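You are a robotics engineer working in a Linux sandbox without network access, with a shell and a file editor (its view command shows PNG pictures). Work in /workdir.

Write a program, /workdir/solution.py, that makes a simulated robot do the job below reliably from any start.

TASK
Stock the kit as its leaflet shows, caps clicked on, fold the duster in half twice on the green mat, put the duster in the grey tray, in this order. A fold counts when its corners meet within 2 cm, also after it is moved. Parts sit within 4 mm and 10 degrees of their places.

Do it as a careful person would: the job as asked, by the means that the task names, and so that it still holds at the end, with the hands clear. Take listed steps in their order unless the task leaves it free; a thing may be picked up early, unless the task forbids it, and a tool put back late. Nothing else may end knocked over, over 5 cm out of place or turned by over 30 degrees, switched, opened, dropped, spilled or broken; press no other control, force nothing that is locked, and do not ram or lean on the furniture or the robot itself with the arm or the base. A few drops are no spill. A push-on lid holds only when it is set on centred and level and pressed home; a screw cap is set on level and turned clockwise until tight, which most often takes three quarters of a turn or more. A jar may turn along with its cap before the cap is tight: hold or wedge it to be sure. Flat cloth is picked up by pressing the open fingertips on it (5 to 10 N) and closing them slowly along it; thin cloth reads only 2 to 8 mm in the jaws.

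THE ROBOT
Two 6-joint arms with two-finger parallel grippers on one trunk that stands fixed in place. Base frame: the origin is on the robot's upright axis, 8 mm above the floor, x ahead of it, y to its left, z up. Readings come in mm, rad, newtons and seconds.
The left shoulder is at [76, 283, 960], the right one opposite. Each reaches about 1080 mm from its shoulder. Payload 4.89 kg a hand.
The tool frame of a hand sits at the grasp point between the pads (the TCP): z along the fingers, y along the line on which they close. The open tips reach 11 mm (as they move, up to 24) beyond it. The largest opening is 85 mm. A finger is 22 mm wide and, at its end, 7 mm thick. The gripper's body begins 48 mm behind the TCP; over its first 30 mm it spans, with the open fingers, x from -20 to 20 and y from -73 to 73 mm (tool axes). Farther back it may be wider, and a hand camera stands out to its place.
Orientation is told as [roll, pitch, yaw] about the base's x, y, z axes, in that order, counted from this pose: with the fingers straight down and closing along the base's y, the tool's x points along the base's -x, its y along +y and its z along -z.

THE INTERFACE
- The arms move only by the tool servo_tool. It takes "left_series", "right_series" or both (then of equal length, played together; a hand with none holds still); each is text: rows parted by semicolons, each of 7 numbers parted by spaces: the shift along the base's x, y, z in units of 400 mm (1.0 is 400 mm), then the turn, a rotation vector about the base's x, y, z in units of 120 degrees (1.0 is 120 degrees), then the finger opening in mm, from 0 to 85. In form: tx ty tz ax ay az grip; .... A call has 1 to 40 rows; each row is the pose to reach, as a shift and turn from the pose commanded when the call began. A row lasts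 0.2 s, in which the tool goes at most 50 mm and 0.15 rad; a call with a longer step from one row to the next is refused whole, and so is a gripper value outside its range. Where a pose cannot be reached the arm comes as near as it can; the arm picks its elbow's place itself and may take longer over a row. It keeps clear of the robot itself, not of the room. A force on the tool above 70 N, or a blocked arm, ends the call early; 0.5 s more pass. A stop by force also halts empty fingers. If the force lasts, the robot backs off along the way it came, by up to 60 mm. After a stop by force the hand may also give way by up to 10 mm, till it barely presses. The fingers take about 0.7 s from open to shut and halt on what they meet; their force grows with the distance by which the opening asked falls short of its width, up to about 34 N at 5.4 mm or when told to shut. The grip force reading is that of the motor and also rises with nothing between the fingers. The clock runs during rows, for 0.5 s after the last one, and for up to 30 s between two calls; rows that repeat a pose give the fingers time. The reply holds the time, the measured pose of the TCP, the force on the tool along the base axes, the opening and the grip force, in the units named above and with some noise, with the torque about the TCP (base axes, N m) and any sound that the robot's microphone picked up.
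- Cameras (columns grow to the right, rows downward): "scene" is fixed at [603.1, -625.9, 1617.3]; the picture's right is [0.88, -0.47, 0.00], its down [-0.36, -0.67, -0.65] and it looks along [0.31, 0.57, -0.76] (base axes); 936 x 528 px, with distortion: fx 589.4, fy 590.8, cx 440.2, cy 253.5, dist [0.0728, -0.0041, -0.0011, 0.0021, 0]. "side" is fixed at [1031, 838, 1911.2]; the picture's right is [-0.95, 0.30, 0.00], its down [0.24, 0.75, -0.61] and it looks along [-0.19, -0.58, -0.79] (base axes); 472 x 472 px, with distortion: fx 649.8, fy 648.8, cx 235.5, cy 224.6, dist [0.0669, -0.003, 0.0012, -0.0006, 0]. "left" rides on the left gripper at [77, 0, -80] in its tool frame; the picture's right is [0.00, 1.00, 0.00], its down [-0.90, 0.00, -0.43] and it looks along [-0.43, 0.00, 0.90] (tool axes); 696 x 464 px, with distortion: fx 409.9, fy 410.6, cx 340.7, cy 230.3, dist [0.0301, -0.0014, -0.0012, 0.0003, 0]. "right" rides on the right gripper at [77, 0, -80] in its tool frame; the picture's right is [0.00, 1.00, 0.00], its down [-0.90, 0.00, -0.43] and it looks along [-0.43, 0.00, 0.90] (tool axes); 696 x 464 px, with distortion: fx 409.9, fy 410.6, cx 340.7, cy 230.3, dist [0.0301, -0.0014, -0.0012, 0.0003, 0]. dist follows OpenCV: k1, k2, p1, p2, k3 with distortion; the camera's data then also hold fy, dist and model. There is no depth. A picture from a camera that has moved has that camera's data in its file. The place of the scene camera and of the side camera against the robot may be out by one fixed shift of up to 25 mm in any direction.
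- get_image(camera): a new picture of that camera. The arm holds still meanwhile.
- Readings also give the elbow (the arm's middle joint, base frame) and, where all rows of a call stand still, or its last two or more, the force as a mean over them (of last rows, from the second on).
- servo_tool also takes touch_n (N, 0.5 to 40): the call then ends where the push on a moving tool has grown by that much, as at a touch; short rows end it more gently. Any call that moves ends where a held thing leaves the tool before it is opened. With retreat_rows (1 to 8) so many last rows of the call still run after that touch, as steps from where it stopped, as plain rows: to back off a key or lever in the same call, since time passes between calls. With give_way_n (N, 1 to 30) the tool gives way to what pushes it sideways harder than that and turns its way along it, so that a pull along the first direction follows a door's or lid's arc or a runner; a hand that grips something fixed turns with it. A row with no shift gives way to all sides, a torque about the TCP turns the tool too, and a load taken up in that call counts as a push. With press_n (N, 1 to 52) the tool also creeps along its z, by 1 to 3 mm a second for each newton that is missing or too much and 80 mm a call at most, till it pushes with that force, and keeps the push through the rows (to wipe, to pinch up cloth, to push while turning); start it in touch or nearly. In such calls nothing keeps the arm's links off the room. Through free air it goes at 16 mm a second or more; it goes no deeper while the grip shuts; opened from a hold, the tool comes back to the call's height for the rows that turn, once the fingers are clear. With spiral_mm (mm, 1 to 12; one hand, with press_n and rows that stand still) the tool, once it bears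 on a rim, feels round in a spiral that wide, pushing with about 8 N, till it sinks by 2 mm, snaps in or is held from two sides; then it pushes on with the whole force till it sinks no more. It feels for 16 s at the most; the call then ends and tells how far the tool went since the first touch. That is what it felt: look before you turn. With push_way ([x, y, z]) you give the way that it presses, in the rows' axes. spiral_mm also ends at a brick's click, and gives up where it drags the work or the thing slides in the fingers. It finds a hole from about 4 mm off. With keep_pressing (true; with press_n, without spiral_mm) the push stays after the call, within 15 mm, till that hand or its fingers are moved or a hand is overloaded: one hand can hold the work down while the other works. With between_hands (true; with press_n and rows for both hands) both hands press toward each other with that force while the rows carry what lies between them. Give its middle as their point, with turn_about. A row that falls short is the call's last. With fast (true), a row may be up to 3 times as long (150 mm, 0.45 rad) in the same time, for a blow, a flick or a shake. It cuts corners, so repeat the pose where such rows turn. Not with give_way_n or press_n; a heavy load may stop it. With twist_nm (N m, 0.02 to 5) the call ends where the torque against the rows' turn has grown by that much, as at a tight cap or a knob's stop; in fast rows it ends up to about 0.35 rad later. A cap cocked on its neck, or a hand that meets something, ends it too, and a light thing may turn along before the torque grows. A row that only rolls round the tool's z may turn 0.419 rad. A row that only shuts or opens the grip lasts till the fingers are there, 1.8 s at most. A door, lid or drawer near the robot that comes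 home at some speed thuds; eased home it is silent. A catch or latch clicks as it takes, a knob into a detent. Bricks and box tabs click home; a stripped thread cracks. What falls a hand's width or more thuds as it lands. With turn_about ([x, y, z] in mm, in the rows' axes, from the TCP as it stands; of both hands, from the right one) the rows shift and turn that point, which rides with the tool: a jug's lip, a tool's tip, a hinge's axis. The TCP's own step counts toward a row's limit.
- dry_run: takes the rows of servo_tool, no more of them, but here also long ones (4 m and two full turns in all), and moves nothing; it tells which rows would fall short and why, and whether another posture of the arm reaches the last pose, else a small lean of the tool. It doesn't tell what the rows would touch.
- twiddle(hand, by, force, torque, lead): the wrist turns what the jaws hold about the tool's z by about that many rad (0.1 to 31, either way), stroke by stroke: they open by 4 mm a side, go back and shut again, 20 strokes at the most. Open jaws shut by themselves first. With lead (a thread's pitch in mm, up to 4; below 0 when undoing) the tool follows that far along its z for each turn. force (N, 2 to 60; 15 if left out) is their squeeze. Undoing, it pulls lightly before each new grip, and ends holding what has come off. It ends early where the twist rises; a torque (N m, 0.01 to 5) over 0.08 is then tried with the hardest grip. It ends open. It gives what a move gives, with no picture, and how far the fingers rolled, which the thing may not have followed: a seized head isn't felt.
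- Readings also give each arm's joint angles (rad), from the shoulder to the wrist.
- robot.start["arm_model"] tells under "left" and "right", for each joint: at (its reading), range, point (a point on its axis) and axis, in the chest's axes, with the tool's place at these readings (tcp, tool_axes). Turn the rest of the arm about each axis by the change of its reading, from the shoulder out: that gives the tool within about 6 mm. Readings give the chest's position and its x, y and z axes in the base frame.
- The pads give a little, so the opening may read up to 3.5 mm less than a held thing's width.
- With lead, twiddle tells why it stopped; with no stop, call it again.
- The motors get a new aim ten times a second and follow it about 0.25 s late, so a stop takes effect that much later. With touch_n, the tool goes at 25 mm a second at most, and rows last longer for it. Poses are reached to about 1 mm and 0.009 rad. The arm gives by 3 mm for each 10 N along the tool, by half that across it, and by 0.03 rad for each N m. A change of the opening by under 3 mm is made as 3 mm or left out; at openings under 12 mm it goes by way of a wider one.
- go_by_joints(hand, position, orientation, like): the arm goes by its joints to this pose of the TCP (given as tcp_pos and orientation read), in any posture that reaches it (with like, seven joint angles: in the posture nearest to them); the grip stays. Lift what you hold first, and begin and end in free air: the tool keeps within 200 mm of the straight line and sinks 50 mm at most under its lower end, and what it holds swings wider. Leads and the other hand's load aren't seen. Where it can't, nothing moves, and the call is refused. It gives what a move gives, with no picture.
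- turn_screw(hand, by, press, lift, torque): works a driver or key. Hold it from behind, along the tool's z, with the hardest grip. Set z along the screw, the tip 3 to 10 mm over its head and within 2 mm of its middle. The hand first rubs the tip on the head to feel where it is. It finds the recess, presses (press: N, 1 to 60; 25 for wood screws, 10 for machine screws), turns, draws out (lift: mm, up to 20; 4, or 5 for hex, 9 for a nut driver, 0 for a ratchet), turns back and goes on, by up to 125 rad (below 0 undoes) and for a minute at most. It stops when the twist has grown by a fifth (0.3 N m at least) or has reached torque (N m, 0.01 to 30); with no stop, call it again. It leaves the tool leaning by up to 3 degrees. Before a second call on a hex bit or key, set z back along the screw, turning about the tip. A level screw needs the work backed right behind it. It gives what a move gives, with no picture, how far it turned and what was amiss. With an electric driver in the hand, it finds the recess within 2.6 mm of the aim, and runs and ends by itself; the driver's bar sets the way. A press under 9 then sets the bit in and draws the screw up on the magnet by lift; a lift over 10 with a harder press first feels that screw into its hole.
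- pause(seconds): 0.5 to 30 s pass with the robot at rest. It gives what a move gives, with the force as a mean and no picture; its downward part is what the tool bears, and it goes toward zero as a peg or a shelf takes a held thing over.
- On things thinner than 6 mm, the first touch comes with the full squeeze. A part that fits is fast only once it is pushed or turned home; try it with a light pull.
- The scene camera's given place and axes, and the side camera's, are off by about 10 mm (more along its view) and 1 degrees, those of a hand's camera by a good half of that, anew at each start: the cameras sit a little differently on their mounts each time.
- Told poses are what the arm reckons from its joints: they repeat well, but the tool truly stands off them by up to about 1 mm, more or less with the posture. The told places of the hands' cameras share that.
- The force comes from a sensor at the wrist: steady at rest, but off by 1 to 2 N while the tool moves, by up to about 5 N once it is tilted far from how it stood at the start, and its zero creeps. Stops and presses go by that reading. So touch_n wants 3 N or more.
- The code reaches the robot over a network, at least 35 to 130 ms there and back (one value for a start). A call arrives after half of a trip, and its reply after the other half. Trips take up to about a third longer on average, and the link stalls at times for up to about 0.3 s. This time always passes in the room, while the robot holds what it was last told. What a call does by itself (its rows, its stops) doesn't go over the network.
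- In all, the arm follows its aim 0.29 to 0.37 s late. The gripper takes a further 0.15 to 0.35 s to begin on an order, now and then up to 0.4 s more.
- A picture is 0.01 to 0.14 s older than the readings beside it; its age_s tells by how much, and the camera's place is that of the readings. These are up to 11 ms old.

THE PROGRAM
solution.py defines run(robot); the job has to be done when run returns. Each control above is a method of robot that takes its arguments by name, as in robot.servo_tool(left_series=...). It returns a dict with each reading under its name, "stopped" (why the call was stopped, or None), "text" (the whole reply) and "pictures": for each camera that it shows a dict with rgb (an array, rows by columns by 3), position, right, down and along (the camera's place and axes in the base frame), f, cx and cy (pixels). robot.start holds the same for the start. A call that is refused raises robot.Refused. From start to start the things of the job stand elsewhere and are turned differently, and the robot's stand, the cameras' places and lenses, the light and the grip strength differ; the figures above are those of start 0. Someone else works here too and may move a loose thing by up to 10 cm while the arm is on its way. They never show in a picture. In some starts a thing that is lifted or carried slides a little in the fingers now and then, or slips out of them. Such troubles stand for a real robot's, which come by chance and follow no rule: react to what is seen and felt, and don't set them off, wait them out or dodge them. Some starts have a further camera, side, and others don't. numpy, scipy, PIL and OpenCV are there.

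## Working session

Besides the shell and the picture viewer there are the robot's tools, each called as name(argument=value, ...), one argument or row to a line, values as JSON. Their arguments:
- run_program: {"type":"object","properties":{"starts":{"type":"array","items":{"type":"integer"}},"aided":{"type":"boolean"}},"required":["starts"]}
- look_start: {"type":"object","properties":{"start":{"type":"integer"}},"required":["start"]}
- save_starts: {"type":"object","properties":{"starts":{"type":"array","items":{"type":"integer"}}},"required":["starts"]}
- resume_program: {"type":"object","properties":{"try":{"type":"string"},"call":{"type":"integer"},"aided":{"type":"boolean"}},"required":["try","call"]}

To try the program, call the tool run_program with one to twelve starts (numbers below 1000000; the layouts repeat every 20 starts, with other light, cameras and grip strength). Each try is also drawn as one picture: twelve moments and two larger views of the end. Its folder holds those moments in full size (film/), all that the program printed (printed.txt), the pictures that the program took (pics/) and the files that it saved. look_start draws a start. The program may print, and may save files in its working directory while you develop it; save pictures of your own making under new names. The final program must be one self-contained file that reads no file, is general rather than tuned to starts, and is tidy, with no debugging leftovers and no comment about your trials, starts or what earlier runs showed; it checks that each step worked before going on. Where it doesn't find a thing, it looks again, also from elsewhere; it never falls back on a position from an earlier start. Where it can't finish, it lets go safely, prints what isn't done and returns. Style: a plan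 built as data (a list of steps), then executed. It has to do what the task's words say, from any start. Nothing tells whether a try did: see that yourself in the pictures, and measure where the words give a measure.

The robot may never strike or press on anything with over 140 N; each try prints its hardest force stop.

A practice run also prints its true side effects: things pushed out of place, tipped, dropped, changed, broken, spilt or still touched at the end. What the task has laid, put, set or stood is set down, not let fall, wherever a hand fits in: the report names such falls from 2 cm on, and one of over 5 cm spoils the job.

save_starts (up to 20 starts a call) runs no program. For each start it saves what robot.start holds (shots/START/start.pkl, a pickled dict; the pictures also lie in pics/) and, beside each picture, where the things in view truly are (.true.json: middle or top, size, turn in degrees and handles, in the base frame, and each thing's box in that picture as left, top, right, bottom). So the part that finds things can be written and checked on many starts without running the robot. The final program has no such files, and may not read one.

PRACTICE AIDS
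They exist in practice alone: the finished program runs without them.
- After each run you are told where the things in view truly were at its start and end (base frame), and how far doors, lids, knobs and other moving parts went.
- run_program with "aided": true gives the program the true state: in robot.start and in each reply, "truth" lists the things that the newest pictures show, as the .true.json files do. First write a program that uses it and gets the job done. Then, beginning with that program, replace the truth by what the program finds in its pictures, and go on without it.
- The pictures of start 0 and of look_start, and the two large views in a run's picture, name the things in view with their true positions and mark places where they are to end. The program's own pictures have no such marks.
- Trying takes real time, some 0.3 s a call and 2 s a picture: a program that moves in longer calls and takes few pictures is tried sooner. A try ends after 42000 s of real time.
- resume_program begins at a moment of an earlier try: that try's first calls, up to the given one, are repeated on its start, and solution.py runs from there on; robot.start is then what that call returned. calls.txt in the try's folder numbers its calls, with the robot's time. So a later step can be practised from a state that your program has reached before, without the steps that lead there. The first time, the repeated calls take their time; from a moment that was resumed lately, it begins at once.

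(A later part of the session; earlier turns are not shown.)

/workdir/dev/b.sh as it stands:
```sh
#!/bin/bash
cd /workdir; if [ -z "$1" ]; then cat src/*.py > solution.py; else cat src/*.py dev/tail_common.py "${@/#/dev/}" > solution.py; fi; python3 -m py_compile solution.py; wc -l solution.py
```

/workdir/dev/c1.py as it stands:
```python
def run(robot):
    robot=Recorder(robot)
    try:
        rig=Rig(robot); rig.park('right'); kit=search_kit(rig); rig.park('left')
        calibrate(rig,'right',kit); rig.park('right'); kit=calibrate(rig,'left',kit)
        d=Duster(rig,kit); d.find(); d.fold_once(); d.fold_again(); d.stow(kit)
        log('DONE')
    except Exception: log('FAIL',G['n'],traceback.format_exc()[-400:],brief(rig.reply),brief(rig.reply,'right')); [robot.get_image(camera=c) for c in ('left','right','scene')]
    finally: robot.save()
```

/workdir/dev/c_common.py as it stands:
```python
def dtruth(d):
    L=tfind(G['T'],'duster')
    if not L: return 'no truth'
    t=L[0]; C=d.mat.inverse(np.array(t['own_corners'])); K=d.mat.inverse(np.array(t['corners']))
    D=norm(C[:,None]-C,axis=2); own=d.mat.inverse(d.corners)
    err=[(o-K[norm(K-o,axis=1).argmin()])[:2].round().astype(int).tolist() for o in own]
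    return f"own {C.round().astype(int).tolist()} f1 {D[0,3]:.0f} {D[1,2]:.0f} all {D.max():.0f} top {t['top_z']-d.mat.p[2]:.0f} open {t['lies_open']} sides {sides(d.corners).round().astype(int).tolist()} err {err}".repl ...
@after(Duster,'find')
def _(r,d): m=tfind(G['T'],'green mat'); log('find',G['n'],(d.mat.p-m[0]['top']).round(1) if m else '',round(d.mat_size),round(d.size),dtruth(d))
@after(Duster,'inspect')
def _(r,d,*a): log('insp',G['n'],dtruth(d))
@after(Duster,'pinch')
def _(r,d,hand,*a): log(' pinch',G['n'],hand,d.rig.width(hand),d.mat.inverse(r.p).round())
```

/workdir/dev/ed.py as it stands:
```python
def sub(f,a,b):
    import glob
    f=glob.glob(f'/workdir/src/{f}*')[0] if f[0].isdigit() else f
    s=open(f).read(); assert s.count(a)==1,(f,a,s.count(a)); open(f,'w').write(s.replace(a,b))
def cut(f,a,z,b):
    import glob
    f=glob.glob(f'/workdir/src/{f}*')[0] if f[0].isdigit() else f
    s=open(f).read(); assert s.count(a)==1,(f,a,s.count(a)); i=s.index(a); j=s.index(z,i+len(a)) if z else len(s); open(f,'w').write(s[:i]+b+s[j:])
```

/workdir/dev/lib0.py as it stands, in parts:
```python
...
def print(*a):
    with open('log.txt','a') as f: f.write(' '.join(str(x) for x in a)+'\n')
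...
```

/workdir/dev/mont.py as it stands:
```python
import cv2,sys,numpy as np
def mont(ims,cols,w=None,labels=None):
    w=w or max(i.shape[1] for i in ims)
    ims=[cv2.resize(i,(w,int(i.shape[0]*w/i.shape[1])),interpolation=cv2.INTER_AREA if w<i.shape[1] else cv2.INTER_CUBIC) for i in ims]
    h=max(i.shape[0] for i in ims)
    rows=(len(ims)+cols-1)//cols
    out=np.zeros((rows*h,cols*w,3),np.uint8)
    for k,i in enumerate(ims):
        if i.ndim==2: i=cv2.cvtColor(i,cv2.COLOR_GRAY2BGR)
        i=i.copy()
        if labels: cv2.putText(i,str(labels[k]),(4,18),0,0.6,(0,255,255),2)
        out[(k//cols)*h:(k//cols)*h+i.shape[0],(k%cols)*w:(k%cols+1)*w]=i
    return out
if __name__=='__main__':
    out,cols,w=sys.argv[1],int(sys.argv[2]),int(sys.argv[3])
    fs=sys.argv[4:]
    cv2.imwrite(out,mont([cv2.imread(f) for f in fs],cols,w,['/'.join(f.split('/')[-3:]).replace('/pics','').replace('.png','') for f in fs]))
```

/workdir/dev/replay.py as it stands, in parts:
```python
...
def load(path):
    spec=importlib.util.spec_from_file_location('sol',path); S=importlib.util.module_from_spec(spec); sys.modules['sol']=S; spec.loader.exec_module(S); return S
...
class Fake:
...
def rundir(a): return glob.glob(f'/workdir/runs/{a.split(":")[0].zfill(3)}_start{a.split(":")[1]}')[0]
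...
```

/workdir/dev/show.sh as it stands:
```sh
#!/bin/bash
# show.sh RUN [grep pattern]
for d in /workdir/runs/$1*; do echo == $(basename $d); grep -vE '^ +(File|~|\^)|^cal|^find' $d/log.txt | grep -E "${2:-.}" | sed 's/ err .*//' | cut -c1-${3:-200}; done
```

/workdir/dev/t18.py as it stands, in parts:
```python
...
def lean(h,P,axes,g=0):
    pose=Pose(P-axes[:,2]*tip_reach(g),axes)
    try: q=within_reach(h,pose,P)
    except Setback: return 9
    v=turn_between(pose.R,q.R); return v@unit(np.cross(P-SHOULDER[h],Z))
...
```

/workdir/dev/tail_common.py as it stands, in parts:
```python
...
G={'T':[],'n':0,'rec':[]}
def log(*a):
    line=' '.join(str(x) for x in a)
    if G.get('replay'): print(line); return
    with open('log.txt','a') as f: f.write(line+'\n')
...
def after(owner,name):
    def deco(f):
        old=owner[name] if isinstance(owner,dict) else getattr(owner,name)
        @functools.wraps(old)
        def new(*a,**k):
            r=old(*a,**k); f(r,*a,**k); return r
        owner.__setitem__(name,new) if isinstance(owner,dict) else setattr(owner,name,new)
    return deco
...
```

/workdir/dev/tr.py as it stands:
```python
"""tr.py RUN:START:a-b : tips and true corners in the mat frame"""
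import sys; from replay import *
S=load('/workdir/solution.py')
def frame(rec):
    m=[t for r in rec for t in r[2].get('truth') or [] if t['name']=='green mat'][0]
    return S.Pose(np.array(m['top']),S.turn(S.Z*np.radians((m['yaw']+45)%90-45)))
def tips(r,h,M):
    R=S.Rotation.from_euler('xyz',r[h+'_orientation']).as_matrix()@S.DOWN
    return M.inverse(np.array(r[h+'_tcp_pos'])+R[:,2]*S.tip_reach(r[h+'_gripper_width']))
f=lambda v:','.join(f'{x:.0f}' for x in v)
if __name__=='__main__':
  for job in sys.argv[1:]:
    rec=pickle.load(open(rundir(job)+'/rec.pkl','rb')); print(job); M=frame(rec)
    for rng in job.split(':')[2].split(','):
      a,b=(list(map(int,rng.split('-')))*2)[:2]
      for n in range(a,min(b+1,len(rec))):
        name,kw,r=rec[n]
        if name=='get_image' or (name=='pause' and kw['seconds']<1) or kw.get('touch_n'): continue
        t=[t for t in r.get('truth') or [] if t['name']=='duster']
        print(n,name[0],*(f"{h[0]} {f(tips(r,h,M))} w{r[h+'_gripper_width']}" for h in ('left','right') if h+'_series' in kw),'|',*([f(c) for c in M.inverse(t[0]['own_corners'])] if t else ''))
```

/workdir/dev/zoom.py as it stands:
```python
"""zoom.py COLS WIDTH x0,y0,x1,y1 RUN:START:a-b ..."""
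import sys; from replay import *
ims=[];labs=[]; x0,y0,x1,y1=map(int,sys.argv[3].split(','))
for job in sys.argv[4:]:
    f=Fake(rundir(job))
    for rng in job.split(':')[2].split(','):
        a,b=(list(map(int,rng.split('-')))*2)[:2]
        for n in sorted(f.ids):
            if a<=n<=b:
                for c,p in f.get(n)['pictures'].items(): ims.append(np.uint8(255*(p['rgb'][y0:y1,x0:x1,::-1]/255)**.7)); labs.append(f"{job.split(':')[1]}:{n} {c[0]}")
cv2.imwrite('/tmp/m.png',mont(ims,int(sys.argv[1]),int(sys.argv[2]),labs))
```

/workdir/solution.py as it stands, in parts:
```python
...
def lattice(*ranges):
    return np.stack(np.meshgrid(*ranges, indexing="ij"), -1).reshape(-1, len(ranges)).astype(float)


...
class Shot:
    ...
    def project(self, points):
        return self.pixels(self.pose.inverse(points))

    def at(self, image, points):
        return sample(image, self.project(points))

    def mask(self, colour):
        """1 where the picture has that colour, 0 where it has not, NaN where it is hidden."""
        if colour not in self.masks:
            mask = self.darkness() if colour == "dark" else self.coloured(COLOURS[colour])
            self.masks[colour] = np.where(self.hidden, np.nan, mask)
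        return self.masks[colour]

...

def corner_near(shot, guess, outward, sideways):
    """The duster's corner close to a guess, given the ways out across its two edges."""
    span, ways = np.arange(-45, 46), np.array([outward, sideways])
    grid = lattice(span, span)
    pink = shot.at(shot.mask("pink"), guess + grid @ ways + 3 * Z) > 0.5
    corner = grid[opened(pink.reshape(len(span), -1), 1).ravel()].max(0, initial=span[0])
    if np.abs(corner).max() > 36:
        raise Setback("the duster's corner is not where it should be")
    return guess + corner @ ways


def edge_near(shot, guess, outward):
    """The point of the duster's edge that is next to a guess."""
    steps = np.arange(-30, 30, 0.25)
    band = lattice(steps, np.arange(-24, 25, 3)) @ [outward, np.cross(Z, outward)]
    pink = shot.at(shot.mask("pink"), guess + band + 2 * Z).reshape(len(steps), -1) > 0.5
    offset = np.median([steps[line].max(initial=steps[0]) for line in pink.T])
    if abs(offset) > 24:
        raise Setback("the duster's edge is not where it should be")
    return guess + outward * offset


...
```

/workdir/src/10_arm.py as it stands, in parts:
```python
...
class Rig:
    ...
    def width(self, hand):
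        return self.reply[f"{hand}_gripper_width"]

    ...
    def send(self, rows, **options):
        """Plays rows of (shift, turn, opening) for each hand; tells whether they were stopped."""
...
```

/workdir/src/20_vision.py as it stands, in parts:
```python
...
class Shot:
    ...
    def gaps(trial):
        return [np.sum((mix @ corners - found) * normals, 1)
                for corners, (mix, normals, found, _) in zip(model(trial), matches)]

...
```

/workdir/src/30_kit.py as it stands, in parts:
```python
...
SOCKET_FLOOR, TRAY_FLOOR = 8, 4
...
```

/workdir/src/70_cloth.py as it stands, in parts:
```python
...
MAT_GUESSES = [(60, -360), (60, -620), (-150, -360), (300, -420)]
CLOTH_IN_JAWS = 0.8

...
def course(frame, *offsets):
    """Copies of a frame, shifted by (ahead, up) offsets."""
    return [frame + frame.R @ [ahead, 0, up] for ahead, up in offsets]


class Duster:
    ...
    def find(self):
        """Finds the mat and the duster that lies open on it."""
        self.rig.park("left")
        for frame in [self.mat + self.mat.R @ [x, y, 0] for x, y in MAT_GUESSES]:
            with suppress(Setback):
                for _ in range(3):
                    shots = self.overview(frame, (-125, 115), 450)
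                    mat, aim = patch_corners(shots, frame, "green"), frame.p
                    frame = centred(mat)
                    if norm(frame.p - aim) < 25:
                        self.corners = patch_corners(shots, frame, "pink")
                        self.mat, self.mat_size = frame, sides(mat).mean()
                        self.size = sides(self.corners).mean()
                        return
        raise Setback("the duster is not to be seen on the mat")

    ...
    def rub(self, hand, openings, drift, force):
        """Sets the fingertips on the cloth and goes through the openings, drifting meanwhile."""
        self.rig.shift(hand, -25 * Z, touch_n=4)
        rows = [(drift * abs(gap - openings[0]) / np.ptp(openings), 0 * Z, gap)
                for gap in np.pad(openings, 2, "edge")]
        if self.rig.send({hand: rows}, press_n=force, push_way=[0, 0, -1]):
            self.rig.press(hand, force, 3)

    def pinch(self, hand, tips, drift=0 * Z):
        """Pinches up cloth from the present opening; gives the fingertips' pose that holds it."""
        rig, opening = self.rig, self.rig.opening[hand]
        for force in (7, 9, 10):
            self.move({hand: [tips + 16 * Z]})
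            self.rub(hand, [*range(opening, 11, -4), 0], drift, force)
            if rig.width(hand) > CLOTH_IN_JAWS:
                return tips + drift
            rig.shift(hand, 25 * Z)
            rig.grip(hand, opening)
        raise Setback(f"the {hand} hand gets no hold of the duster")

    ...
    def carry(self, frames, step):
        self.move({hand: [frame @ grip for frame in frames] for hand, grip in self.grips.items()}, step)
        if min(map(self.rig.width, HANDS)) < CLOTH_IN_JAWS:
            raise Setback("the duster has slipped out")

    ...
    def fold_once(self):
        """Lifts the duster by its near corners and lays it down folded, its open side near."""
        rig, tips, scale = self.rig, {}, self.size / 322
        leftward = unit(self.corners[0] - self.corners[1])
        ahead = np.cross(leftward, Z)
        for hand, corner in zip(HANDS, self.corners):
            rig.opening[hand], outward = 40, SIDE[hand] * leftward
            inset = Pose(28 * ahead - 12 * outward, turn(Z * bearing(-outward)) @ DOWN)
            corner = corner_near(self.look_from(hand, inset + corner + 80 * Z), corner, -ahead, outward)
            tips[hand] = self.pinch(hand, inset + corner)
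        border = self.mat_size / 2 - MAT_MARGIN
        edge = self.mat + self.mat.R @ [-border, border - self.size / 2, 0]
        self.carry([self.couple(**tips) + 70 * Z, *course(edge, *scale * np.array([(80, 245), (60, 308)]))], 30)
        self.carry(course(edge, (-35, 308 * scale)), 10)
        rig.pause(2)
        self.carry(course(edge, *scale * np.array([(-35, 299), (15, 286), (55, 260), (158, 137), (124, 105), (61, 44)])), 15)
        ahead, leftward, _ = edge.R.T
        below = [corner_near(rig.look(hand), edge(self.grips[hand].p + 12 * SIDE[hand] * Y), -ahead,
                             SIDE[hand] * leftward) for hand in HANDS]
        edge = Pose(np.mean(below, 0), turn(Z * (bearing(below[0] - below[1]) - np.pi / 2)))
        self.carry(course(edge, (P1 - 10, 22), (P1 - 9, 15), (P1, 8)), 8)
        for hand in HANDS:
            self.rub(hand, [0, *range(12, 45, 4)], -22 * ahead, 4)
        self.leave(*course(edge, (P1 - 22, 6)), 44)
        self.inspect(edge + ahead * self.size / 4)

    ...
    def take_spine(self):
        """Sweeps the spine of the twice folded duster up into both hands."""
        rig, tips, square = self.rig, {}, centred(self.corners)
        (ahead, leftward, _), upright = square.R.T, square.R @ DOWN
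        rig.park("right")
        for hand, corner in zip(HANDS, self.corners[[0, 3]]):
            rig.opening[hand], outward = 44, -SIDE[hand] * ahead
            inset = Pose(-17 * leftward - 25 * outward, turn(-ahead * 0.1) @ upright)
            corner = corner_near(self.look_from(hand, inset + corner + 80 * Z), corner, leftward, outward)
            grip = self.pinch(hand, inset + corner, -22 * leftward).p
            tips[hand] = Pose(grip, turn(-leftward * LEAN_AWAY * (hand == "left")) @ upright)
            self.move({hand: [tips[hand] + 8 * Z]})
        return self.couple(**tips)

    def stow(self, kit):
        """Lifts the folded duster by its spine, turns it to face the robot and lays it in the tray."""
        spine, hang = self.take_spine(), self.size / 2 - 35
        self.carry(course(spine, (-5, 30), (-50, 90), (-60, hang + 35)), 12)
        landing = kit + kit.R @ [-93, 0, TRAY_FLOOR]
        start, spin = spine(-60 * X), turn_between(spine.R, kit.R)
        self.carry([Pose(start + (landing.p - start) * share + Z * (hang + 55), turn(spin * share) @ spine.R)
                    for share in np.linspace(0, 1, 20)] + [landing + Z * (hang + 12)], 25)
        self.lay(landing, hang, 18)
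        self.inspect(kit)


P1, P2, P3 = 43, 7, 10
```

View /tmp/m.png

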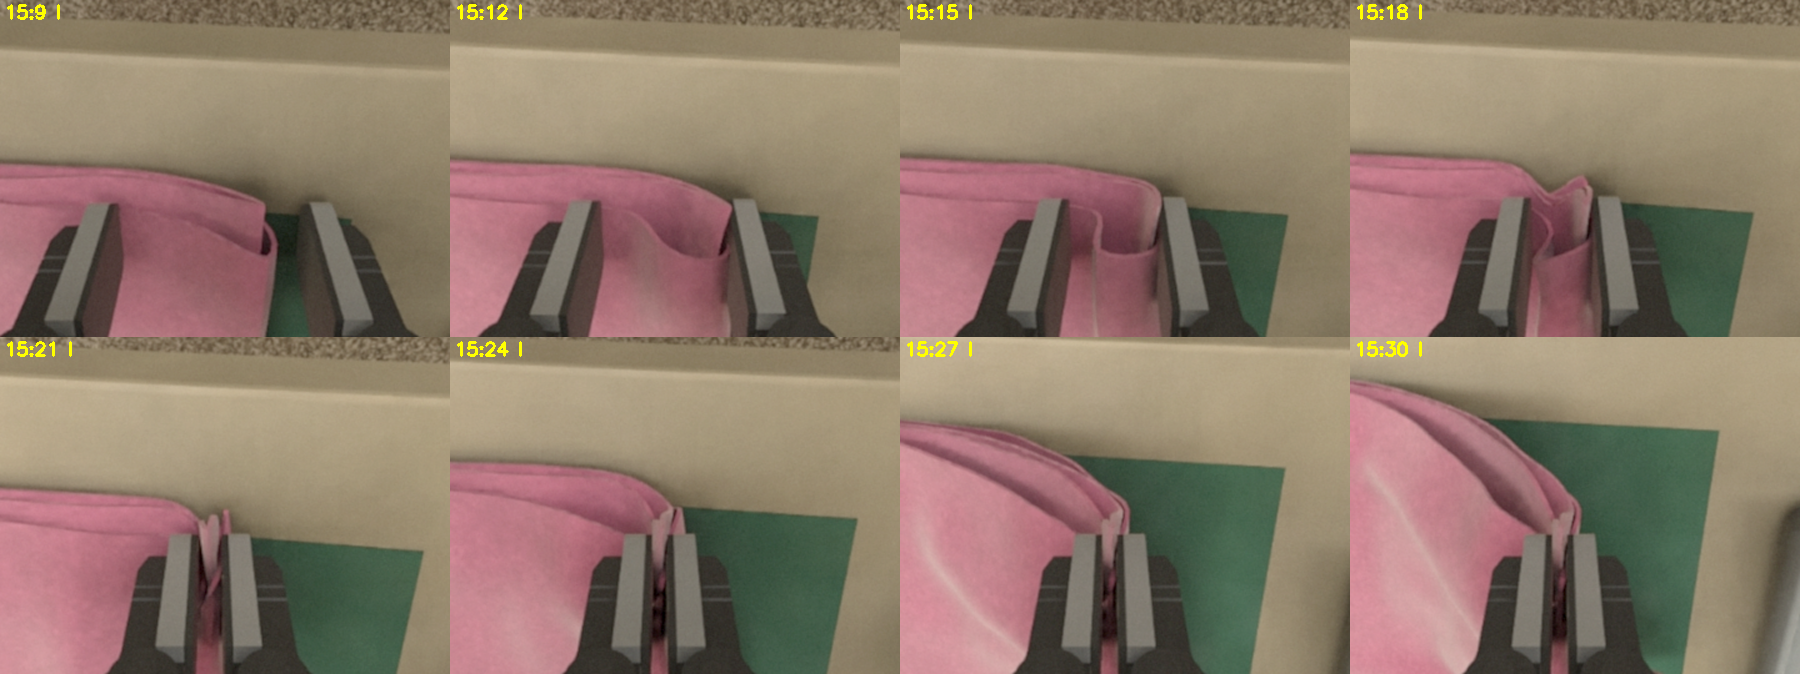

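```bash
cd /workdir/dev; ./show.sh 031 pinch | awk '{printf "%s ", ($1=="=="? "\n"$2 : $4)}'; python3 - <<'E'
from ed import *
sub('70','''        self.carry(course(edge, (-35, 308 * scale)), 10)
''','''        self.carry(course(edge, (-15, 308 * scale)), 10)
''')
sub('70','[(-35, 299), (15, 286), (55, 260), (158, 137), (124, 105), (61, 44)]','[(-10, 298), (15, 284), (40, 258), (150, 141), (110, 112), (62, 68)]')
sub('70','(P1 - 10, 22), (P1 - 9, 15), (P1, 8)','(P1 + 2, 46), (P1 - 10, 26), (P1 - 9, 15), (P1, 8)')
sub('70','''            if rig.width(hand) > CLOTH_IN_JAWS:
''','''            for _ in range(3):
                if rig.width(hand) > WAD_IN_JAWS:
                    rig.send({hand: [(Z * up, 0 * Z, gap) for up, gap in ((10, 0), (10, 0), (10, 15))]})
                    self.rub(hand, [15, 0], 0 * Z, force)
            if rig.width(hand) > CLOTH_IN_JAWS:
''')
sub('70','CLOTH_IN_JAWS = 0.8','CLOTH_IN_JAWS, WAD_IN_JAWS = 0.8, 6')
sub('70','-17 * leftward - 25 * outward','-17 * leftward - 15 * outward')
sub('70','hang + 35)), 12)','hang + 45)), 12)')
sub('70','self.take_spine(), self.size / 2 - 35','self.take_spine(), self.size / 2 - 20')
sub('70','(hang + 55)','(hang + 45)')
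sub('70','(hang + 12)], 25)','(hang + 20)], 25)')
sub('70','[-93, 0, TRAY_FLOOR]','[-97, 0, TRAY_FLOOR]')
sub('70','43, 7, 10','43, 0, 10')
E
cat >> c_common.py <<'E'
@after(Duster,'rub')
def _(r,d,hand,gaps,*a):
    if gaps[-1]==0 and d.rig.width(hand)>6: log('  wad',G['n'],hand,d.rig.width(hand))
E
cat > cs.py <<'E'
"""cs.py RUN: compact cloth summary"""
import sys,glob,re,numpy as np
for run in sys.argv[1:]:
  for d in sorted(glob.glob(f'/workdir/runs/{run}_*'),key=lambda d:int(d.split('start')[1])):
    out=[d.split('/')[-1].replace('_start',':')]
    for l in open(d+'/log.txt'):
        w=l.split()
        if not w: continue
        if w[0]=='pinch': out.append(w[3])
        elif w[0]=='wad': out.append(f'({w[3]})')
        elif w[0]=='insp' and 'own' in l:
            C=np.array(eval(w[3])); top=w[w.index('top')+1]; al=int(w[w.index('all')+1])
            out.append(f'#{w[1]}[x{C[2,0]},{C[3,0]} d{C[1,0]-C[2,0]},{C[0,0]-C[3,0]} t{top}]' if al>250 else f"#{w[1]}[={al}= x{','.join(map(str,C[1:,0]-C[0,0]))} y{','.join(map(str,C[1:,1]-C[0,1]))} t{top}]")
        elif w[0] in('FAIL','SETBACK','note'): out.append(' '.join(w[:2]) if w[0]=='FAIL' else l[:70].strip())
        elif 'Setback:' in l or 'Error' in l or 'Refused' in l: out.append(l[:90].strip())
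    print(*out)
E
./b.sh c_common.py c1.py
```

```text
031_start10 2.7 2.4 3.3 6.9 6.9 
031_start13 2.8 2.8 4.5 2.1 3.1 
031_start15 2.7 4.1 2.7 6.5 
031_start18 2.3 2.3 14.5 6.3 6.3 
031_start27 3.7 2.3 
031_start5 2.4 2.4 3.2 6.8 2.7 1500 solution.py
```

run_program(
  starts=[5,13,18,27,10,15],
  aided=true,
)

```text
start 5: the program ran to its end; ended at 279 s after 125 calls; force stops 0; side effects: none; picture: runs/034_start5/film.png
truly, at the start (base frame, mm): contact cleaner bottle middle [393.0, 719.0, 774.0], turned 56.0 degrees; screen cleaner bottle middle [656.0, 662.0, 774.0], turned -172.0 degrees; swab tube middle [569.0, 651.0, 774.0], turned 145.0 degrees; soft brush middle [552.0, 573.0, 792.0], turned -75.0 degrees; brass brush middle [610.0, 588.0, 792.0], turned -75.0 degrees; contact pen middle [668.0, 604.0, 789.0], turned -75.0 degrees; bottle cap middle [373.0, 446.0, 743.0], turned 172.0 degrees; bottle cap middle [611.0, 733.0, 743.0], turned 28.0 degrees; bottle cap middle [478.0, 615.0, 743.0], turned -98.0 degrees; pen cap middle [445.0, 561.0, 743.0], turned 56.0 degrees; duster middle [699.0, 55.0, 736.0], its own corners [[478.0, 130.0, 736.0], [616.0, -167.0, 735.0], [915.0, -14.0, 735.0], [786.0, 258.0, 735.0]], 97% lying open; green mat top [690.0, 63.0, 734.0], turned -76.0 degrees; grey tray top [542.0, 397.0, 738.0], turned -76.0 degrees; brush holder middle [610.0, 588.0, 748.0], turned -75.0 degrees; cleaning kit middle [574.0, 405.0, 754.0], turned -76.0 degrees; small microphone middle [357.0, 779.0, 749.0], turned -79.0 degrees
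truly, at the end (base frame, mm): contact cleaner bottle middle [393.0, 719.0, 774.0], turned 56.0 degrees; screen cleaner bottle middle [656.0, 662.0, 774.0], turned -172.0 degrees; swab tube middle [569.0, 651.0, 774.0], turned 145.0 degrees; soft brush middle [552.0, 573.0, 792.0], turned -75.0 degrees; brass brush middle [610.0, 588.0, 792.0], turned -75.0 degrees; contact pen middle [668.0, 604.0, 789.0], turned -75.0 degrees; bottle cap middle [373.0, 446.0, 743.0], turned 172.0 degrees; bottle cap middle [611.0, 733.0, 743.0], turned 28.0 degrees; bottle cap middle [478.0, 615.0, 743.0], turned -98.0 degrees; pen cap middle [445.0, 561.0, 743.0], turned 56.0 degrees; duster middle [545.0, 380.0, 751.0], its own corners [[506.0, 473.0, 739.0], [467.0, 442.0, 741.0], [430.0, 405.0, 747.0], [457.0, 332.0, 739.0]], 27% lying open; green mat top [690.0, 63.0, 734.0], turned -76.0 degrees; grey tray top [542.0, 397.0, 738.0], turned -76.0 degrees; cleaning kit middle [574.0, 405.0, 754.0], turned -76.0 degrees; brush holder middle [610.0, 588.0, 748.0], turned -75.0 degrees; cleaning kit leaflet middle [850.0, 560.0, 867.0], turned -76.0 degrees

start 13: the program ran to its end; ended at 279 s after 127 calls; force stops 0; side effects: none; picture: runs/034_start13/film.png
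truly, at the start (base frame, mm): contact cleaner bottle middle [957.0, 414.0, 766.0], turned 115.0 degrees; screen cleaner bottle middle [807.0, 367.0, 766.0], turned -23.0 degrees; swab tube middle [1098.0, 319.0, 766.0], turned -154.0 degrees; soft brush middle [945.0, 252.0, 784.0], turned -97.0 degrees; brass brush middle [1004.0, 245.0, 784.0], turned -97.0 degrees; contact pen middle [1064.0, 237.0, 781.0], turned -97.0 degrees; bottle cap middle [914.0, 328.0, 735.0], turned 20.0 degrees; bottle cap middle [781.0, 437.0, 735.0], turned 105.0 degrees; bottle cap middle [789.0, 284.0, 735.0], turned -23.0 degrees; pen cap middle [1016.0, 309.0, 735.0], turned -173.0 degrees; duster middle [845.0, -266.0, 728.0], its own corners [[677.0, -105.0, 728.0], [675.0, -432.0, 727.0], [1011.0, -421.0, 728.0], [1010.0, -119.0, 727.0]], 97% lying open; green mat top [846.0, -266.0, 727.0], turned -100.0 degrees; grey tray top [846.0, 100.0, 730.0], turned -100.0 degrees; small microphone middle [831.0, 525.0, 741.0], turned -103.0 degrees; spare battery pack middle [837.0, 645.0, 769.0], turned -100.0 degrees
truly, at the end (base frame, mm): contact cleaner bottle middle [957.0, 414.0, 766.0], turned 115.0 degrees; screen cleaner bottle middle [807.0, 367.0, 766.0], turned -23.0 degrees; swab tube middle [1098.0, 319.0, 766.0], turned -154.0 degrees; soft brush middle [945.0, 252.0, 784.0], turned -97.0 degrees; brass brush middle [1004.0, 245.0, 784.0], turned -97.0 degrees; contact pen middle [1064.0, 237.0, 781.0], turned -97.0 degrees; bottle cap middle [914.0, 328.0, 735.0], turned 20.0 degrees; bottle cap middle [781.0, 437.0, 735.0], turned 105.0 degrees; bottle cap middle [789.0, 284.0, 735.0], turned -23.0 degrees; pen cap middle [1016.0, 309.0, 735.0], turned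 -173.0 degrees; duster middle [831.0, 75.0, 744.0], its own corners [[834.0, 189.0, 736.0], [800.0, 203.0, 742.0], [734.0, -29.0, 745.0], [755.0, -57.0, 727.0]], 33% lying open; green mat top [846.0, -266.0, 727.0], turned -100.0 degrees; grey tray top [846.0, 100.0, 730.0], turned -100.0 degrees; cleaning kit middle [877.0, 94.0, 746.0], turned -100.0 degrees; brush holder middle [1004.0, 245.0, 740.0], turned -97.0 degrees; cleaning kit leaflet middle [1221.0, 108.0, 859.0], turned -101.0 degrees

start 18: the program ran to its end; ended at 272 s after 122 calls; force stops 0; side effects: none; picture: runs/034_start18/film.png
truly, at the start (base frame, mm): contact cleaner bottle middle [480.0, 579.0, 784.0], turned 156.0 degrees; screen cleaner bottle middle [450.0, 515.0, 784.0], turned 2.0 degrees; swab tube middle [609.0, 621.0, 784.0], turned -115.0 degrees; soft brush middle [535.0, 520.0, 802.0], turned -93.0 degrees; brass brush middle [595.0, 517.0, 802.0], turned -93.0 degrees; contact pen middle [655.0, 514.0, 799.0], turned -93.0 degrees; bottle cap middle [356.0, 443.0, 753.0], turned 29.0 degrees; bottle cap middle [484.0, 643.0, 753.0], turned -59.0 degrees; bottle cap middle [719.0, 586.0, 753.0], turned 130.0 degrees; pen cap middle [746.0, 483.0, 753.0], turned 56.0 degrees; duster middle [649.0, -11.0, 746.0], its own corners [[436.0, 83.0, 746.0], [546.0, -225.0, 745.0], [858.0, -100.0, 745.0], [755.0, 183.0, 745.0]], 96% lying open; green mat top [645.0, -25.0, 744.0], turned -81.0 degrees; grey tray top [522.0, 319.0, 748.0], turned -81.0 degrees; brush holder middle [595.0, 517.0, 758.0], turned -93.0 degrees; small microphone middle [475.0, 732.0, 759.0], turned -79.0 degrees; small microphone middle [586.0, 751.0, 759.0], turned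 -77.0 degrees
truly, at the end (base frame, mm): contact cleaner bottle middle [480.0, 579.0, 784.0], turned 156.0 degrees; screen cleaner bottle middle [450.0, 515.0, 784.0], turned 2.0 degrees; swab tube middle [609.0, 621.0, 784.0], turned -115.0 degrees; soft brush middle [560.0, 529.0, 802.0], turned -94.0 degrees; brass brush middle [615.0, 521.0, 802.0], turned -95.0 degrees; contact pen middle [674.0, 516.0, 799.0], turned -94.0 degrees; bottle cap middle [356.0, 443.0, 753.0], turned 29.0 degrees; bottle cap middle [484.0, 643.0, 753.0], turned -59.0 degrees; bottle cap middle [719.0, 586.0, 753.0], turned 130.0 degrees; pen cap middle [746.0, 483.0, 753.0], turned 56.0 degrees; duster middle [528.0, 289.0, 759.0], its own corners [[436.0, 383.0, 749.0], [433.0, 384.0, 750.0], [418.0, 255.0, 749.0], [519.0, 193.0, 745.0]], 32% lying open; green mat top [645.0, -25.0, 744.0], turned -81.0 degrees; grey tray top [522.0, 319.0, 748.0], turned -81.0 degrees; cleaning kit middle [553.0, 325.0, 764.0], turned -81.0 degrees; brush holder middle [615.0, 521.0, 758.0], turned -95.0 degrees; small microphone middle [475.0, 732.0, 759.0], turned -79.0 degrees

start 27: the program ran to its end; ended at 261 s after 122 calls; force stops 0; side effects: none; picture: runs/034_start27/film.png
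truly, at the start (base frame, mm): contact cleaner bottle middle [684.0, 344.0, 781.0], turned -180.0 degrees; screen cleaner bottle middle [877.0, 428.0, 781.0], turned -48.0 degrees; swab tube middle [793.0, 368.0, 781.0], turned 138.0 degrees; soft brush middle [706.0, 282.0, 799.0], turned -99.0 degrees; brass brush middle [765.0, 273.0, 799.0], turned -99.0 degrees; contact pen middle [824.0, 263.0, 796.0], turned -99.0 degrees; bottle cap middle [630.0, 354.0, 750.0], turned 55.0 degrees; bottle cap middle [723.0, 391.0, 750.0], turned -125.0 degrees; bottle cap middle [550.0, 418.0, 750.0], turned -56.0 degrees; pen cap middle [858.0, 322.0, 750.0], turned -59.0 degrees; duster middle [606.0, -241.0, 743.0], its own corners [[437.0, -81.0, 743.0], [438.0, -408.0, 742.0], [773.0, -394.0, 742.0], [770.0, -93.0, 742.0]], 97% lying open; green mat top [604.0, -227.0, 741.0], turned -99.0 degrees; grey tray top [598.0, 139.0, 745.0], turned -99.0 degrees; small microphone middle [577.0, 563.0, 756.0], turned -102.0 degrees; small microphone middle [687.0, 545.0, 756.0], turned -97.0 degrees; brush holder middle [765.0, 273.0, 755.0], turned -99.0 degrees
truly, at the end (base frame, mm): contact cleaner bottle middle [684.0, 344.0, 781.0], turned -180.0 degrees; screen cleaner bottle middle [877.0, 428.0, 781.0], turned -48.0 degrees; swab tube middle [793.0, 368.0, 781.0], turned 138.0 degrees; soft brush middle [706.0, 282.0, 799.0], turned -99.0 degrees; brass brush middle [765.0, 273.0, 799.0], turned -99.0 degrees; contact pen middle [824.0, 263.0, 796.0], turned -99.0 degrees; bottle cap middle [630.0, 354.0, 750.0], turned 55.0 degrees; bottle cap middle [723.0, 391.0, 750.0], turned -125.0 degrees; bottle cap middle [550.0, 418.0, 750.0], turned -56.0 degrees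; pen cap middle [858.0, 322.0, 750.0], turned -59.0 degrees; duster middle [584.0, 102.0, 758.0], its own corners [[545.0, 264.0, 746.0], [565.0, 244.0, 749.0], [484.0, -10.0, 742.0], [524.0, -8.0, 742.0]], 35% lying open; green mat top [604.0, -227.0, 741.0], turned -99.0 degrees; grey tray top [598.0, 139.0, 745.0], turned -99.0 degrees; cleaning kit middle [630.0, 133.0, 761.0], turned -99.0 degrees; brush holder middle [765.0, 273.0, 755.0], turned -99.0 degrees; small microphone middle [577.0, 563.0, 756.0], turned -102.0 degrees

start 10: the program ran to its end; ended at 107 s after 52 calls; force stops 0; side effects: kit cloth is still touched; picture: runs/034_start10/film.png
truly, at the start (base frame, mm): contact cleaner bottle middle [713.0, 219.0, 785.0], turned 66.0 degrees; screen cleaner bottle middle [917.0, 216.0, 785.0], turned -80.0 degrees; swab tube middle [872.0, 149.0, 785.0], turned -129.0 degrees; soft brush middle [765.0, 110.0, 803.0], turned -106.0 degrees; brass brush middle [823.0, 93.0, 803.0], turned -106.0 degrees; contact pen middle [880.0, 76.0, 800.0], turned -106.0 degrees; bottle cap middle [650.0, 214.0, 754.0], turned 172.0 degrees; bottle cap middle [638.0, 115.0, 754.0], turned -44.0 degrees; bottle cap middle [586.0, 118.0, 754.0], turned -67.0 degrees; pen cap middle [565.0, -3.0, 754.0], turned 73.0 degrees; duster middle [700.0, -451.0, 747.0], its own corners [[545.0, -277.0, 747.0], [518.0, -603.0, 746.0], [853.0, -618.0, 746.0], [876.0, -317.0, 746.0]], 96% lying open; green mat top [695.0, -442.0, 745.0], turned -102.0 degrees; grey tray top [708.0, -77.0, 749.0], turned -102.0 degrees; cleaning kit middle [739.0, -84.0, 765.0], turned -102.0 degrees; small microphone middle [708.0, 348.0, 760.0], turned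 -105.0 degrees; brush holder middle [823.0, 93.0, 759.0], turned -106.0 degrees
truly, at the end (base frame, mm): contact cleaner bottle middle [713.0, 219.0, 785.0], turned 66.0 degrees; screen cleaner bottle middle [917.0, 216.0, 785.0], turned -80.0 degrees; swab tube middle [872.0, 149.0, 785.0], turned -129.0 degrees; soft brush middle [765.0, 110.0, 803.0], turned -106.0 degrees; brass brush middle [823.0, 93.0, 803.0], turned -106.0 degrees; contact pen middle [880.0, 76.0, 800.0], turned -106.0 degrees; bottle cap middle [650.0, 214.0, 754.0], turned 172.0 degrees; bottle cap middle [638.0, 115.0, 754.0], turned -44.0 degrees; bottle cap middle [586.0, 118.0, 754.0], turned -67.0 degrees; pen cap middle [565.0, -3.0, 754.0], turned 73.0 degrees; duster middle [560.0, -377.0, 761.0], its own corners [[598.0, -216.0, 797.0], [531.0, -539.0, 799.0], [463.0, -523.0, 746.0], [533.0, -207.0, 746.0]], 50% lying open; green mat top [695.0, -442.0, 745.0], turned -102.0 degrees; grey tray top [708.0, -77.0, 749.0], turned -102.0 degrees; cleaning kit middle [739.0, -84.0, 765.0], turned -102.0 degrees; brush holder middle [823.0, 93.0, 759.0], turned -106.0 degrees

start 15: the program ran to its end; ended at 285 s after 128 calls; force stops 0; side effects: none; picture: runs/034_start15/film.png
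truly, at the start (base frame, mm): contact cleaner bottle middle [660.0, 254.0, 767.0], turned -4.0 degrees; screen cleaner bottle middle [595.0, 168.0, 767.0], turned -52.0 degrees; swab tube middle [739.0, 215.0, 767.0], turned 67.0 degrees; soft brush middle [807.0, 264.0, 785.0], turned -89.0 degrees; brass brush middle [867.0, 266.0, 785.0], turned -89.0 degrees; contact pen middle [927.0, 267.0, 782.0], turned -89.0 degrees; bottle cap middle [644.0, 346.0, 736.0], turned 113.0 degrees; bottle cap middle [711.0, 392.0, 736.0], turned 151.0 degrees; bottle cap middle [785.0, 397.0, 736.0], turned -122.0 degrees; pen cap middle [999.0, 341.0, 736.0], turned -83.0 degrees; duster middle [907.0, -286.0, 729.0], its own corners [[698.0, -183.0, 729.0], [795.0, -496.0, 728.0], [1112.0, -384.0, 728.0], [1020.0, -97.0, 728.0]], 96% lying open; green mat top [896.0, -303.0, 727.0], turned -82.0 degrees; grey tray top [780.0, 44.0, 731.0], turned -82.0 degrees; small microphone middle [632.0, 442.0, 742.0], turned -85.0 degrees; spare battery pack middle [600.0, 559.0, 770.0], turned -82.0 degrees; cleaning kit middle [812.0, 49.0, 747.0], turned -82.0 degrees
truly, at the end (base frame, mm): contact cleaner bottle middle [660.0, 254.0, 767.0], turned -4.0 degrees; screen cleaner bottle middle [595.0, 168.0, 767.0], turned -52.0 degrees; swab tube middle [739.0, 215.0, 767.0], turned 67.0 degrees; soft brush middle [807.0, 264.0, 785.0], turned -88.0 degrees; brass brush middle [867.0, 266.0, 785.0], turned -89.0 degrees; contact pen middle [927.0, 267.0, 782.0], turned -89.0 degrees; bottle cap middle [644.0, 346.0, 736.0], turned 113.0 degrees; bottle cap middle [711.0, 392.0, 736.0], turned 151.0 degrees; bottle cap middle [785.0, 397.0, 736.0], turned -122.0 degrees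; pen cap middle [999.0, 341.0, 736.0], turned -83.0 degrees; duster middle [773.0, 29.0, 744.0], its own corners [[684.0, 112.0, 733.0], [699.0, 107.0, 735.0], [656.0, 26.0, 768.0], [689.0, -53.0, 732.0]], 27% lying open; green mat top [896.0, -303.0, 727.0], turned -82.0 degrees; grey tray top [780.0, 44.0, 731.0], turned -82.0 degrees; cleaning kit middle [812.0, 49.0, 747.0], turned -82.0 degrees; spare battery pack middle [651.0, 566.0, 770.0], turned -82.0 degrees; brush holder middle [867.0, 266.0, 741.0], turned -89.0 degrees
```

```bash
cd /workdir/dev; python3 cs.py 034
```

```text
034:5 2.7 2.7 #64[x-201,-201 d-4,-3 t13] 2.7 (6.5) 2.0 #95[=95= x13,40,58 y-13,-49,43 t36] 3.2 (6.5) 2.4 #125[=149= x-45,-90,-81 y-21,-49,-126 t39]
034:10 2.7 2.7 FAIL 49 <run_path>.Setback: the duster's corner is not where it should be
034:13 2.8 3.5 #64[x-200,-206 d-4,-2 t15] 2.8 (7.3) 2.1 #95[=121= x5,85,62 y-23,-77,41 t35] 3.5 1.8 #127[x-149,-123 d24,34 t59]
034:15 2.4 3.2 #64[x-199,-202 d-2,2 t12] 1.9 (7.6) (7.6) (6.5) 4.3 #101[=104= x-7,23,66 y-5,-24,68 t34] 3.2 5.1 #128[=165= x14,-40,-19 y-7,-81,-164 t53]
034:18 2.6 2.6 #64[x-201,-204 d-4,-1 t11] 2.6 (6.9) 2.0 #95[=121= x-1,73,63 y-6,-65,56 t37] 2.6 4.3 #122[=210= x-3,-38,52 y2,-123,-200 t49]
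034:27 3.7 2.3 #64[x-208,-198 d6,-4 t16] 2.8 (8.1) 3.2 #95[=102= x2,76,52 y-3,-52,48 t38] 2.8 2.1 #122[x-151,-112 d39,-23 t49]
```

```bash
cd /workdir/dev; python3 tr.py 034:10:43-48 034:18:44-47,69-86;  python3 zoom.py 5 380 130,40,570,400 034:5:68,84 034:13:68,84 034:18:68,84 034:27:68,84 034:15:68,90 032:15:68,81 032:27:68,81 034:10:49
```

```text
034:10:43-48
43 s r -113,-179,1 w2.7 | -166,131,1 -125,-192,1 180,-148,1 135,173,1
44 s l -139,188,306 w2.7 r -139,-118,306 w2.7 | -144,200,292 -143,-129,292 -168,-128,13 -159,200,14
45 s l -212,187,308 w2.7 r -213,-117,307 w2.7 | -218,200,293 -217,-129,293 -225,-128,12 -222,200,15
46 p | -219,201,293 -217,-129,293 -213,-127,12 -210,200,14
47 s l -136,188,67 w2.7 r -137,-117,68 w2.7 | -142,201,53 -140,-129,53 -210,-127,1 -207,196,1
034:18:44-47,69-86
44 s l -136,188,307 w2.6 r -136,-118,304 w2.6 | -141,202,292 -140,-130,290 -172,-125,12 -153,198,15
45 s l -212,188,307 w2.6 r -211,-117,307 w2.6 | -217,200,293 -215,-128,293 -220,-127,12 -213,199,15
46 p | -217,200,293 -215,-128,293 -211,-126,12 -205,199,15
47 s l -134,187,67 w2.6 r -134,-118,67 w2.6 | -139,200,53 -138,-129,53 -201,-128,1 -203,198,1
69 s l -199,37,16 w35.6 | -205,202,3 -204,-128,3 -201,-128,1 -204,197,1
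71 s l -198,36,3 w2.6 | -218,187,2 -215,-116,1 -201,-128,1 -203,198,1
72 s l -199,36,5 w2.6 | -218,187,2 -215,-116,1 -201,-128,1 -203,198,1
73 s r 0,34,69 w36.0 | -218,187,2 -215,-116,1 -201,-128,1 -203,198,1
76 s r -50,35,17 w36.0 | -218,187,2 -215,-116,1 -201,-128,1 -203,198,1
78 s r -49,35,2 w6.9 | -208,188,3 -208,-115,3 -199,-129,1 -199,199,1
79 s r -50,36,9 w14.5 | -208,188,3 -208,-115,3 -199,-129,1 -199,199,1
81 s r -50,36,2 w2.0 | -208,188,3 -206,-115,3 -196,-128,1 -199,199,1
82 s l -200,37,50 w2.6 r -50,35,47 w2.0 | -205,179,3 -207,-102,1 -194,-122,1 -197,195,1
85 s l -200,12,168 w2.6 r -48,10,168 w2.0 | -202,30,16 -198,14,15 -132,-44,1 -131,100,1
86 p | -201,32,16 -198,18,15 -132,-44,1 -131,100,1
```

View /tmp/m.png

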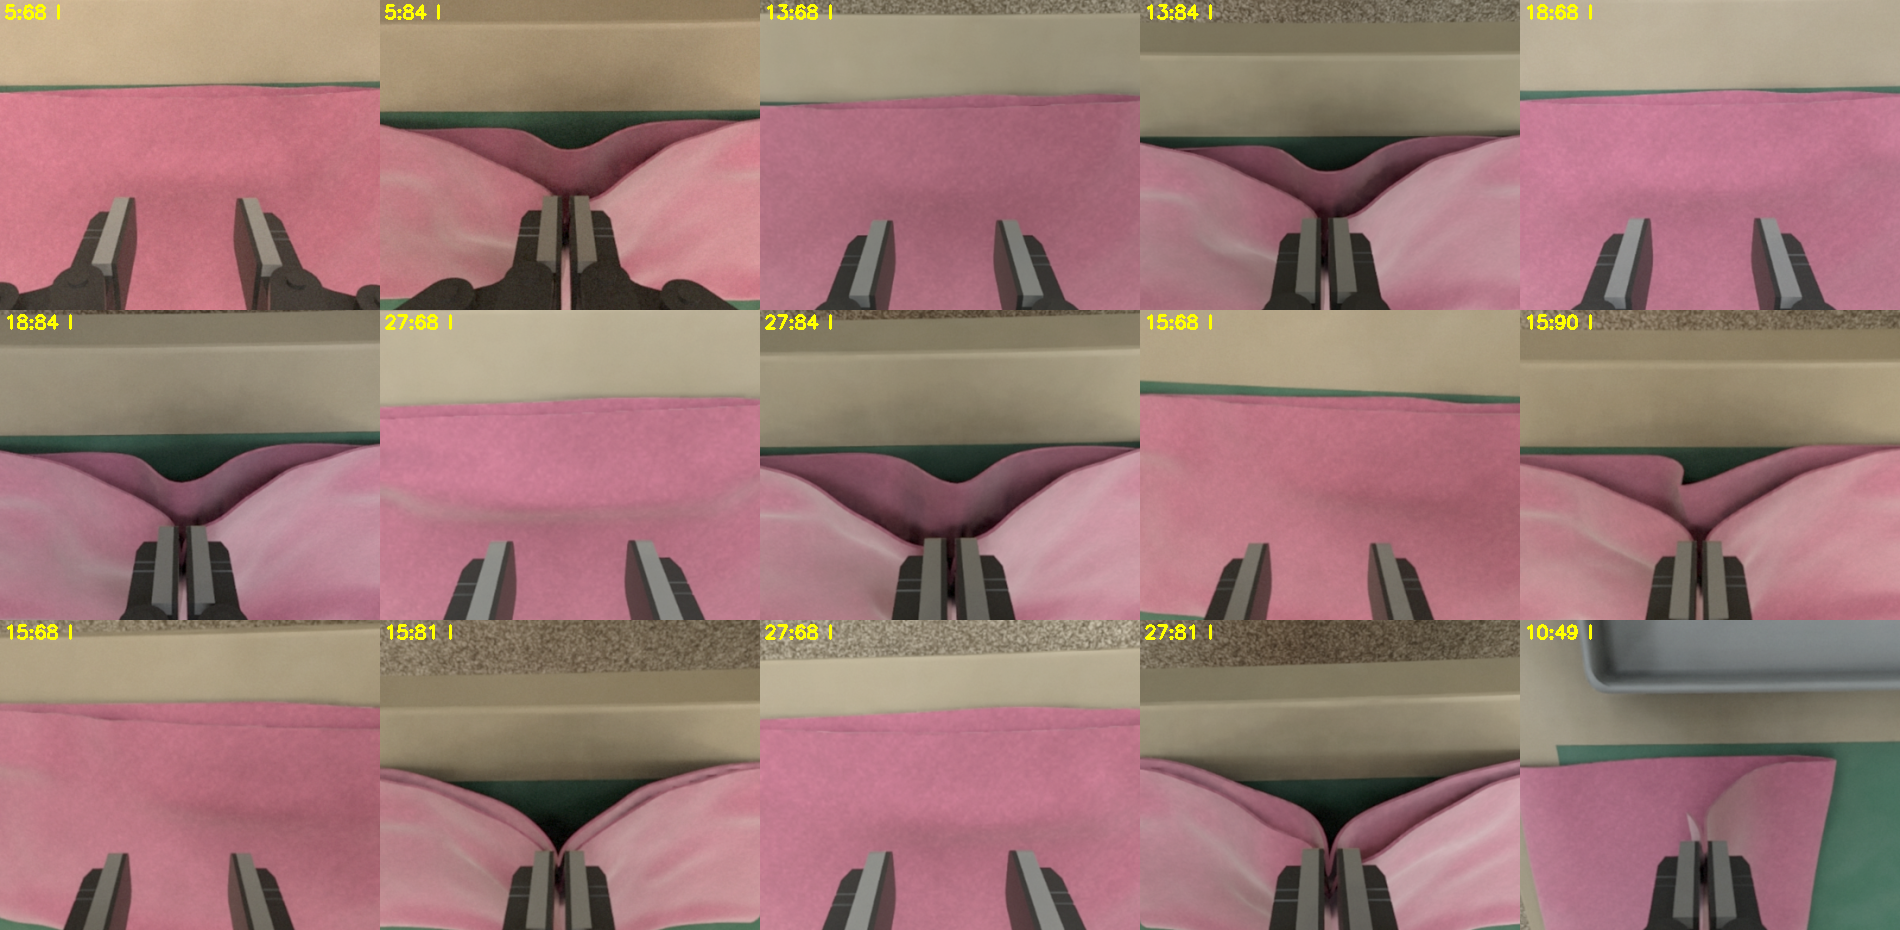

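```bash
cd /workdir/dev; cat > grab.py <<'E'
"""grab(job,name): args of the calls to a function in a replay of the run's own program"""
from replay import *
def grab(job,name):
    d=rundir(job); S=load(d+'/solution.py'); S.G['replay']=True; S.log=lambda *a:None; out=[]
    old=getattr(S,name)
    def new(*a): out.append((S.G['n'],*a)); return old(*a)
    setattr(S,name,new)
    try: S.run(Fake(d,int(job.split(':')[2]) if job.count(':')>1 else 10**9))
    except End: pass
    return S,out
E
cat > t19.py <<'E'
from grab import *
ims=[];labs=[];D={}
for job in ['032:15','032:27','032:18','032:13','032:5','034:5','034:13','034:15','034:18','034:27','031:10','031:13','031:15','031:18','031:5']:
    S,out=grab(job+':76','edge_near'); n,shot,guess,outward=out[0]
    e=S.edge_near(shot,guess,outward)
    xs,ys=np.arange(-6,30,.25),np.arange(-40,40,.25)
    P=e+S.lattice(xs,ys)@[-outward,np.cross(S.Z,outward)]+2*S.Z
    im=shot.at(shot.rgb,P).reshape(len(xs),-1,3); D[job]=im
    g=np.log(im.mean(2)+.01); g=np.clip((g-np.median(g[30:]))*400+128,0,255).astype(np.uint8)
    ims.append(cv2.cvtColor(g,cv2.COLOR_GRAY2BGR)); labs.append(job)
pickle.dump(D,open('/tmp/bands.pkl','wb'))
S,out=grab('034:10','corner_near'); n,shot,guess,a,b=out[-1]
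im=np.uint8(np.clip(shot.rgb,0,1)[...,::-1]*255); im[np.nan_to_num(shot.mask('pink'))>.5]//=2
for p in shot.project(guess+S.lattice([-45,0,45],[-45,0,45])@[a,b]): cv2.circle(im,tuple(p.astype(int)),4,(0,255,0),-1)
ims.append(im); labs.append(str(n))
cv2.imwrite('/tmp/m.png',mont(ims,4,450,labs))
E
python3 t19.py
```

```text
(no output)
```

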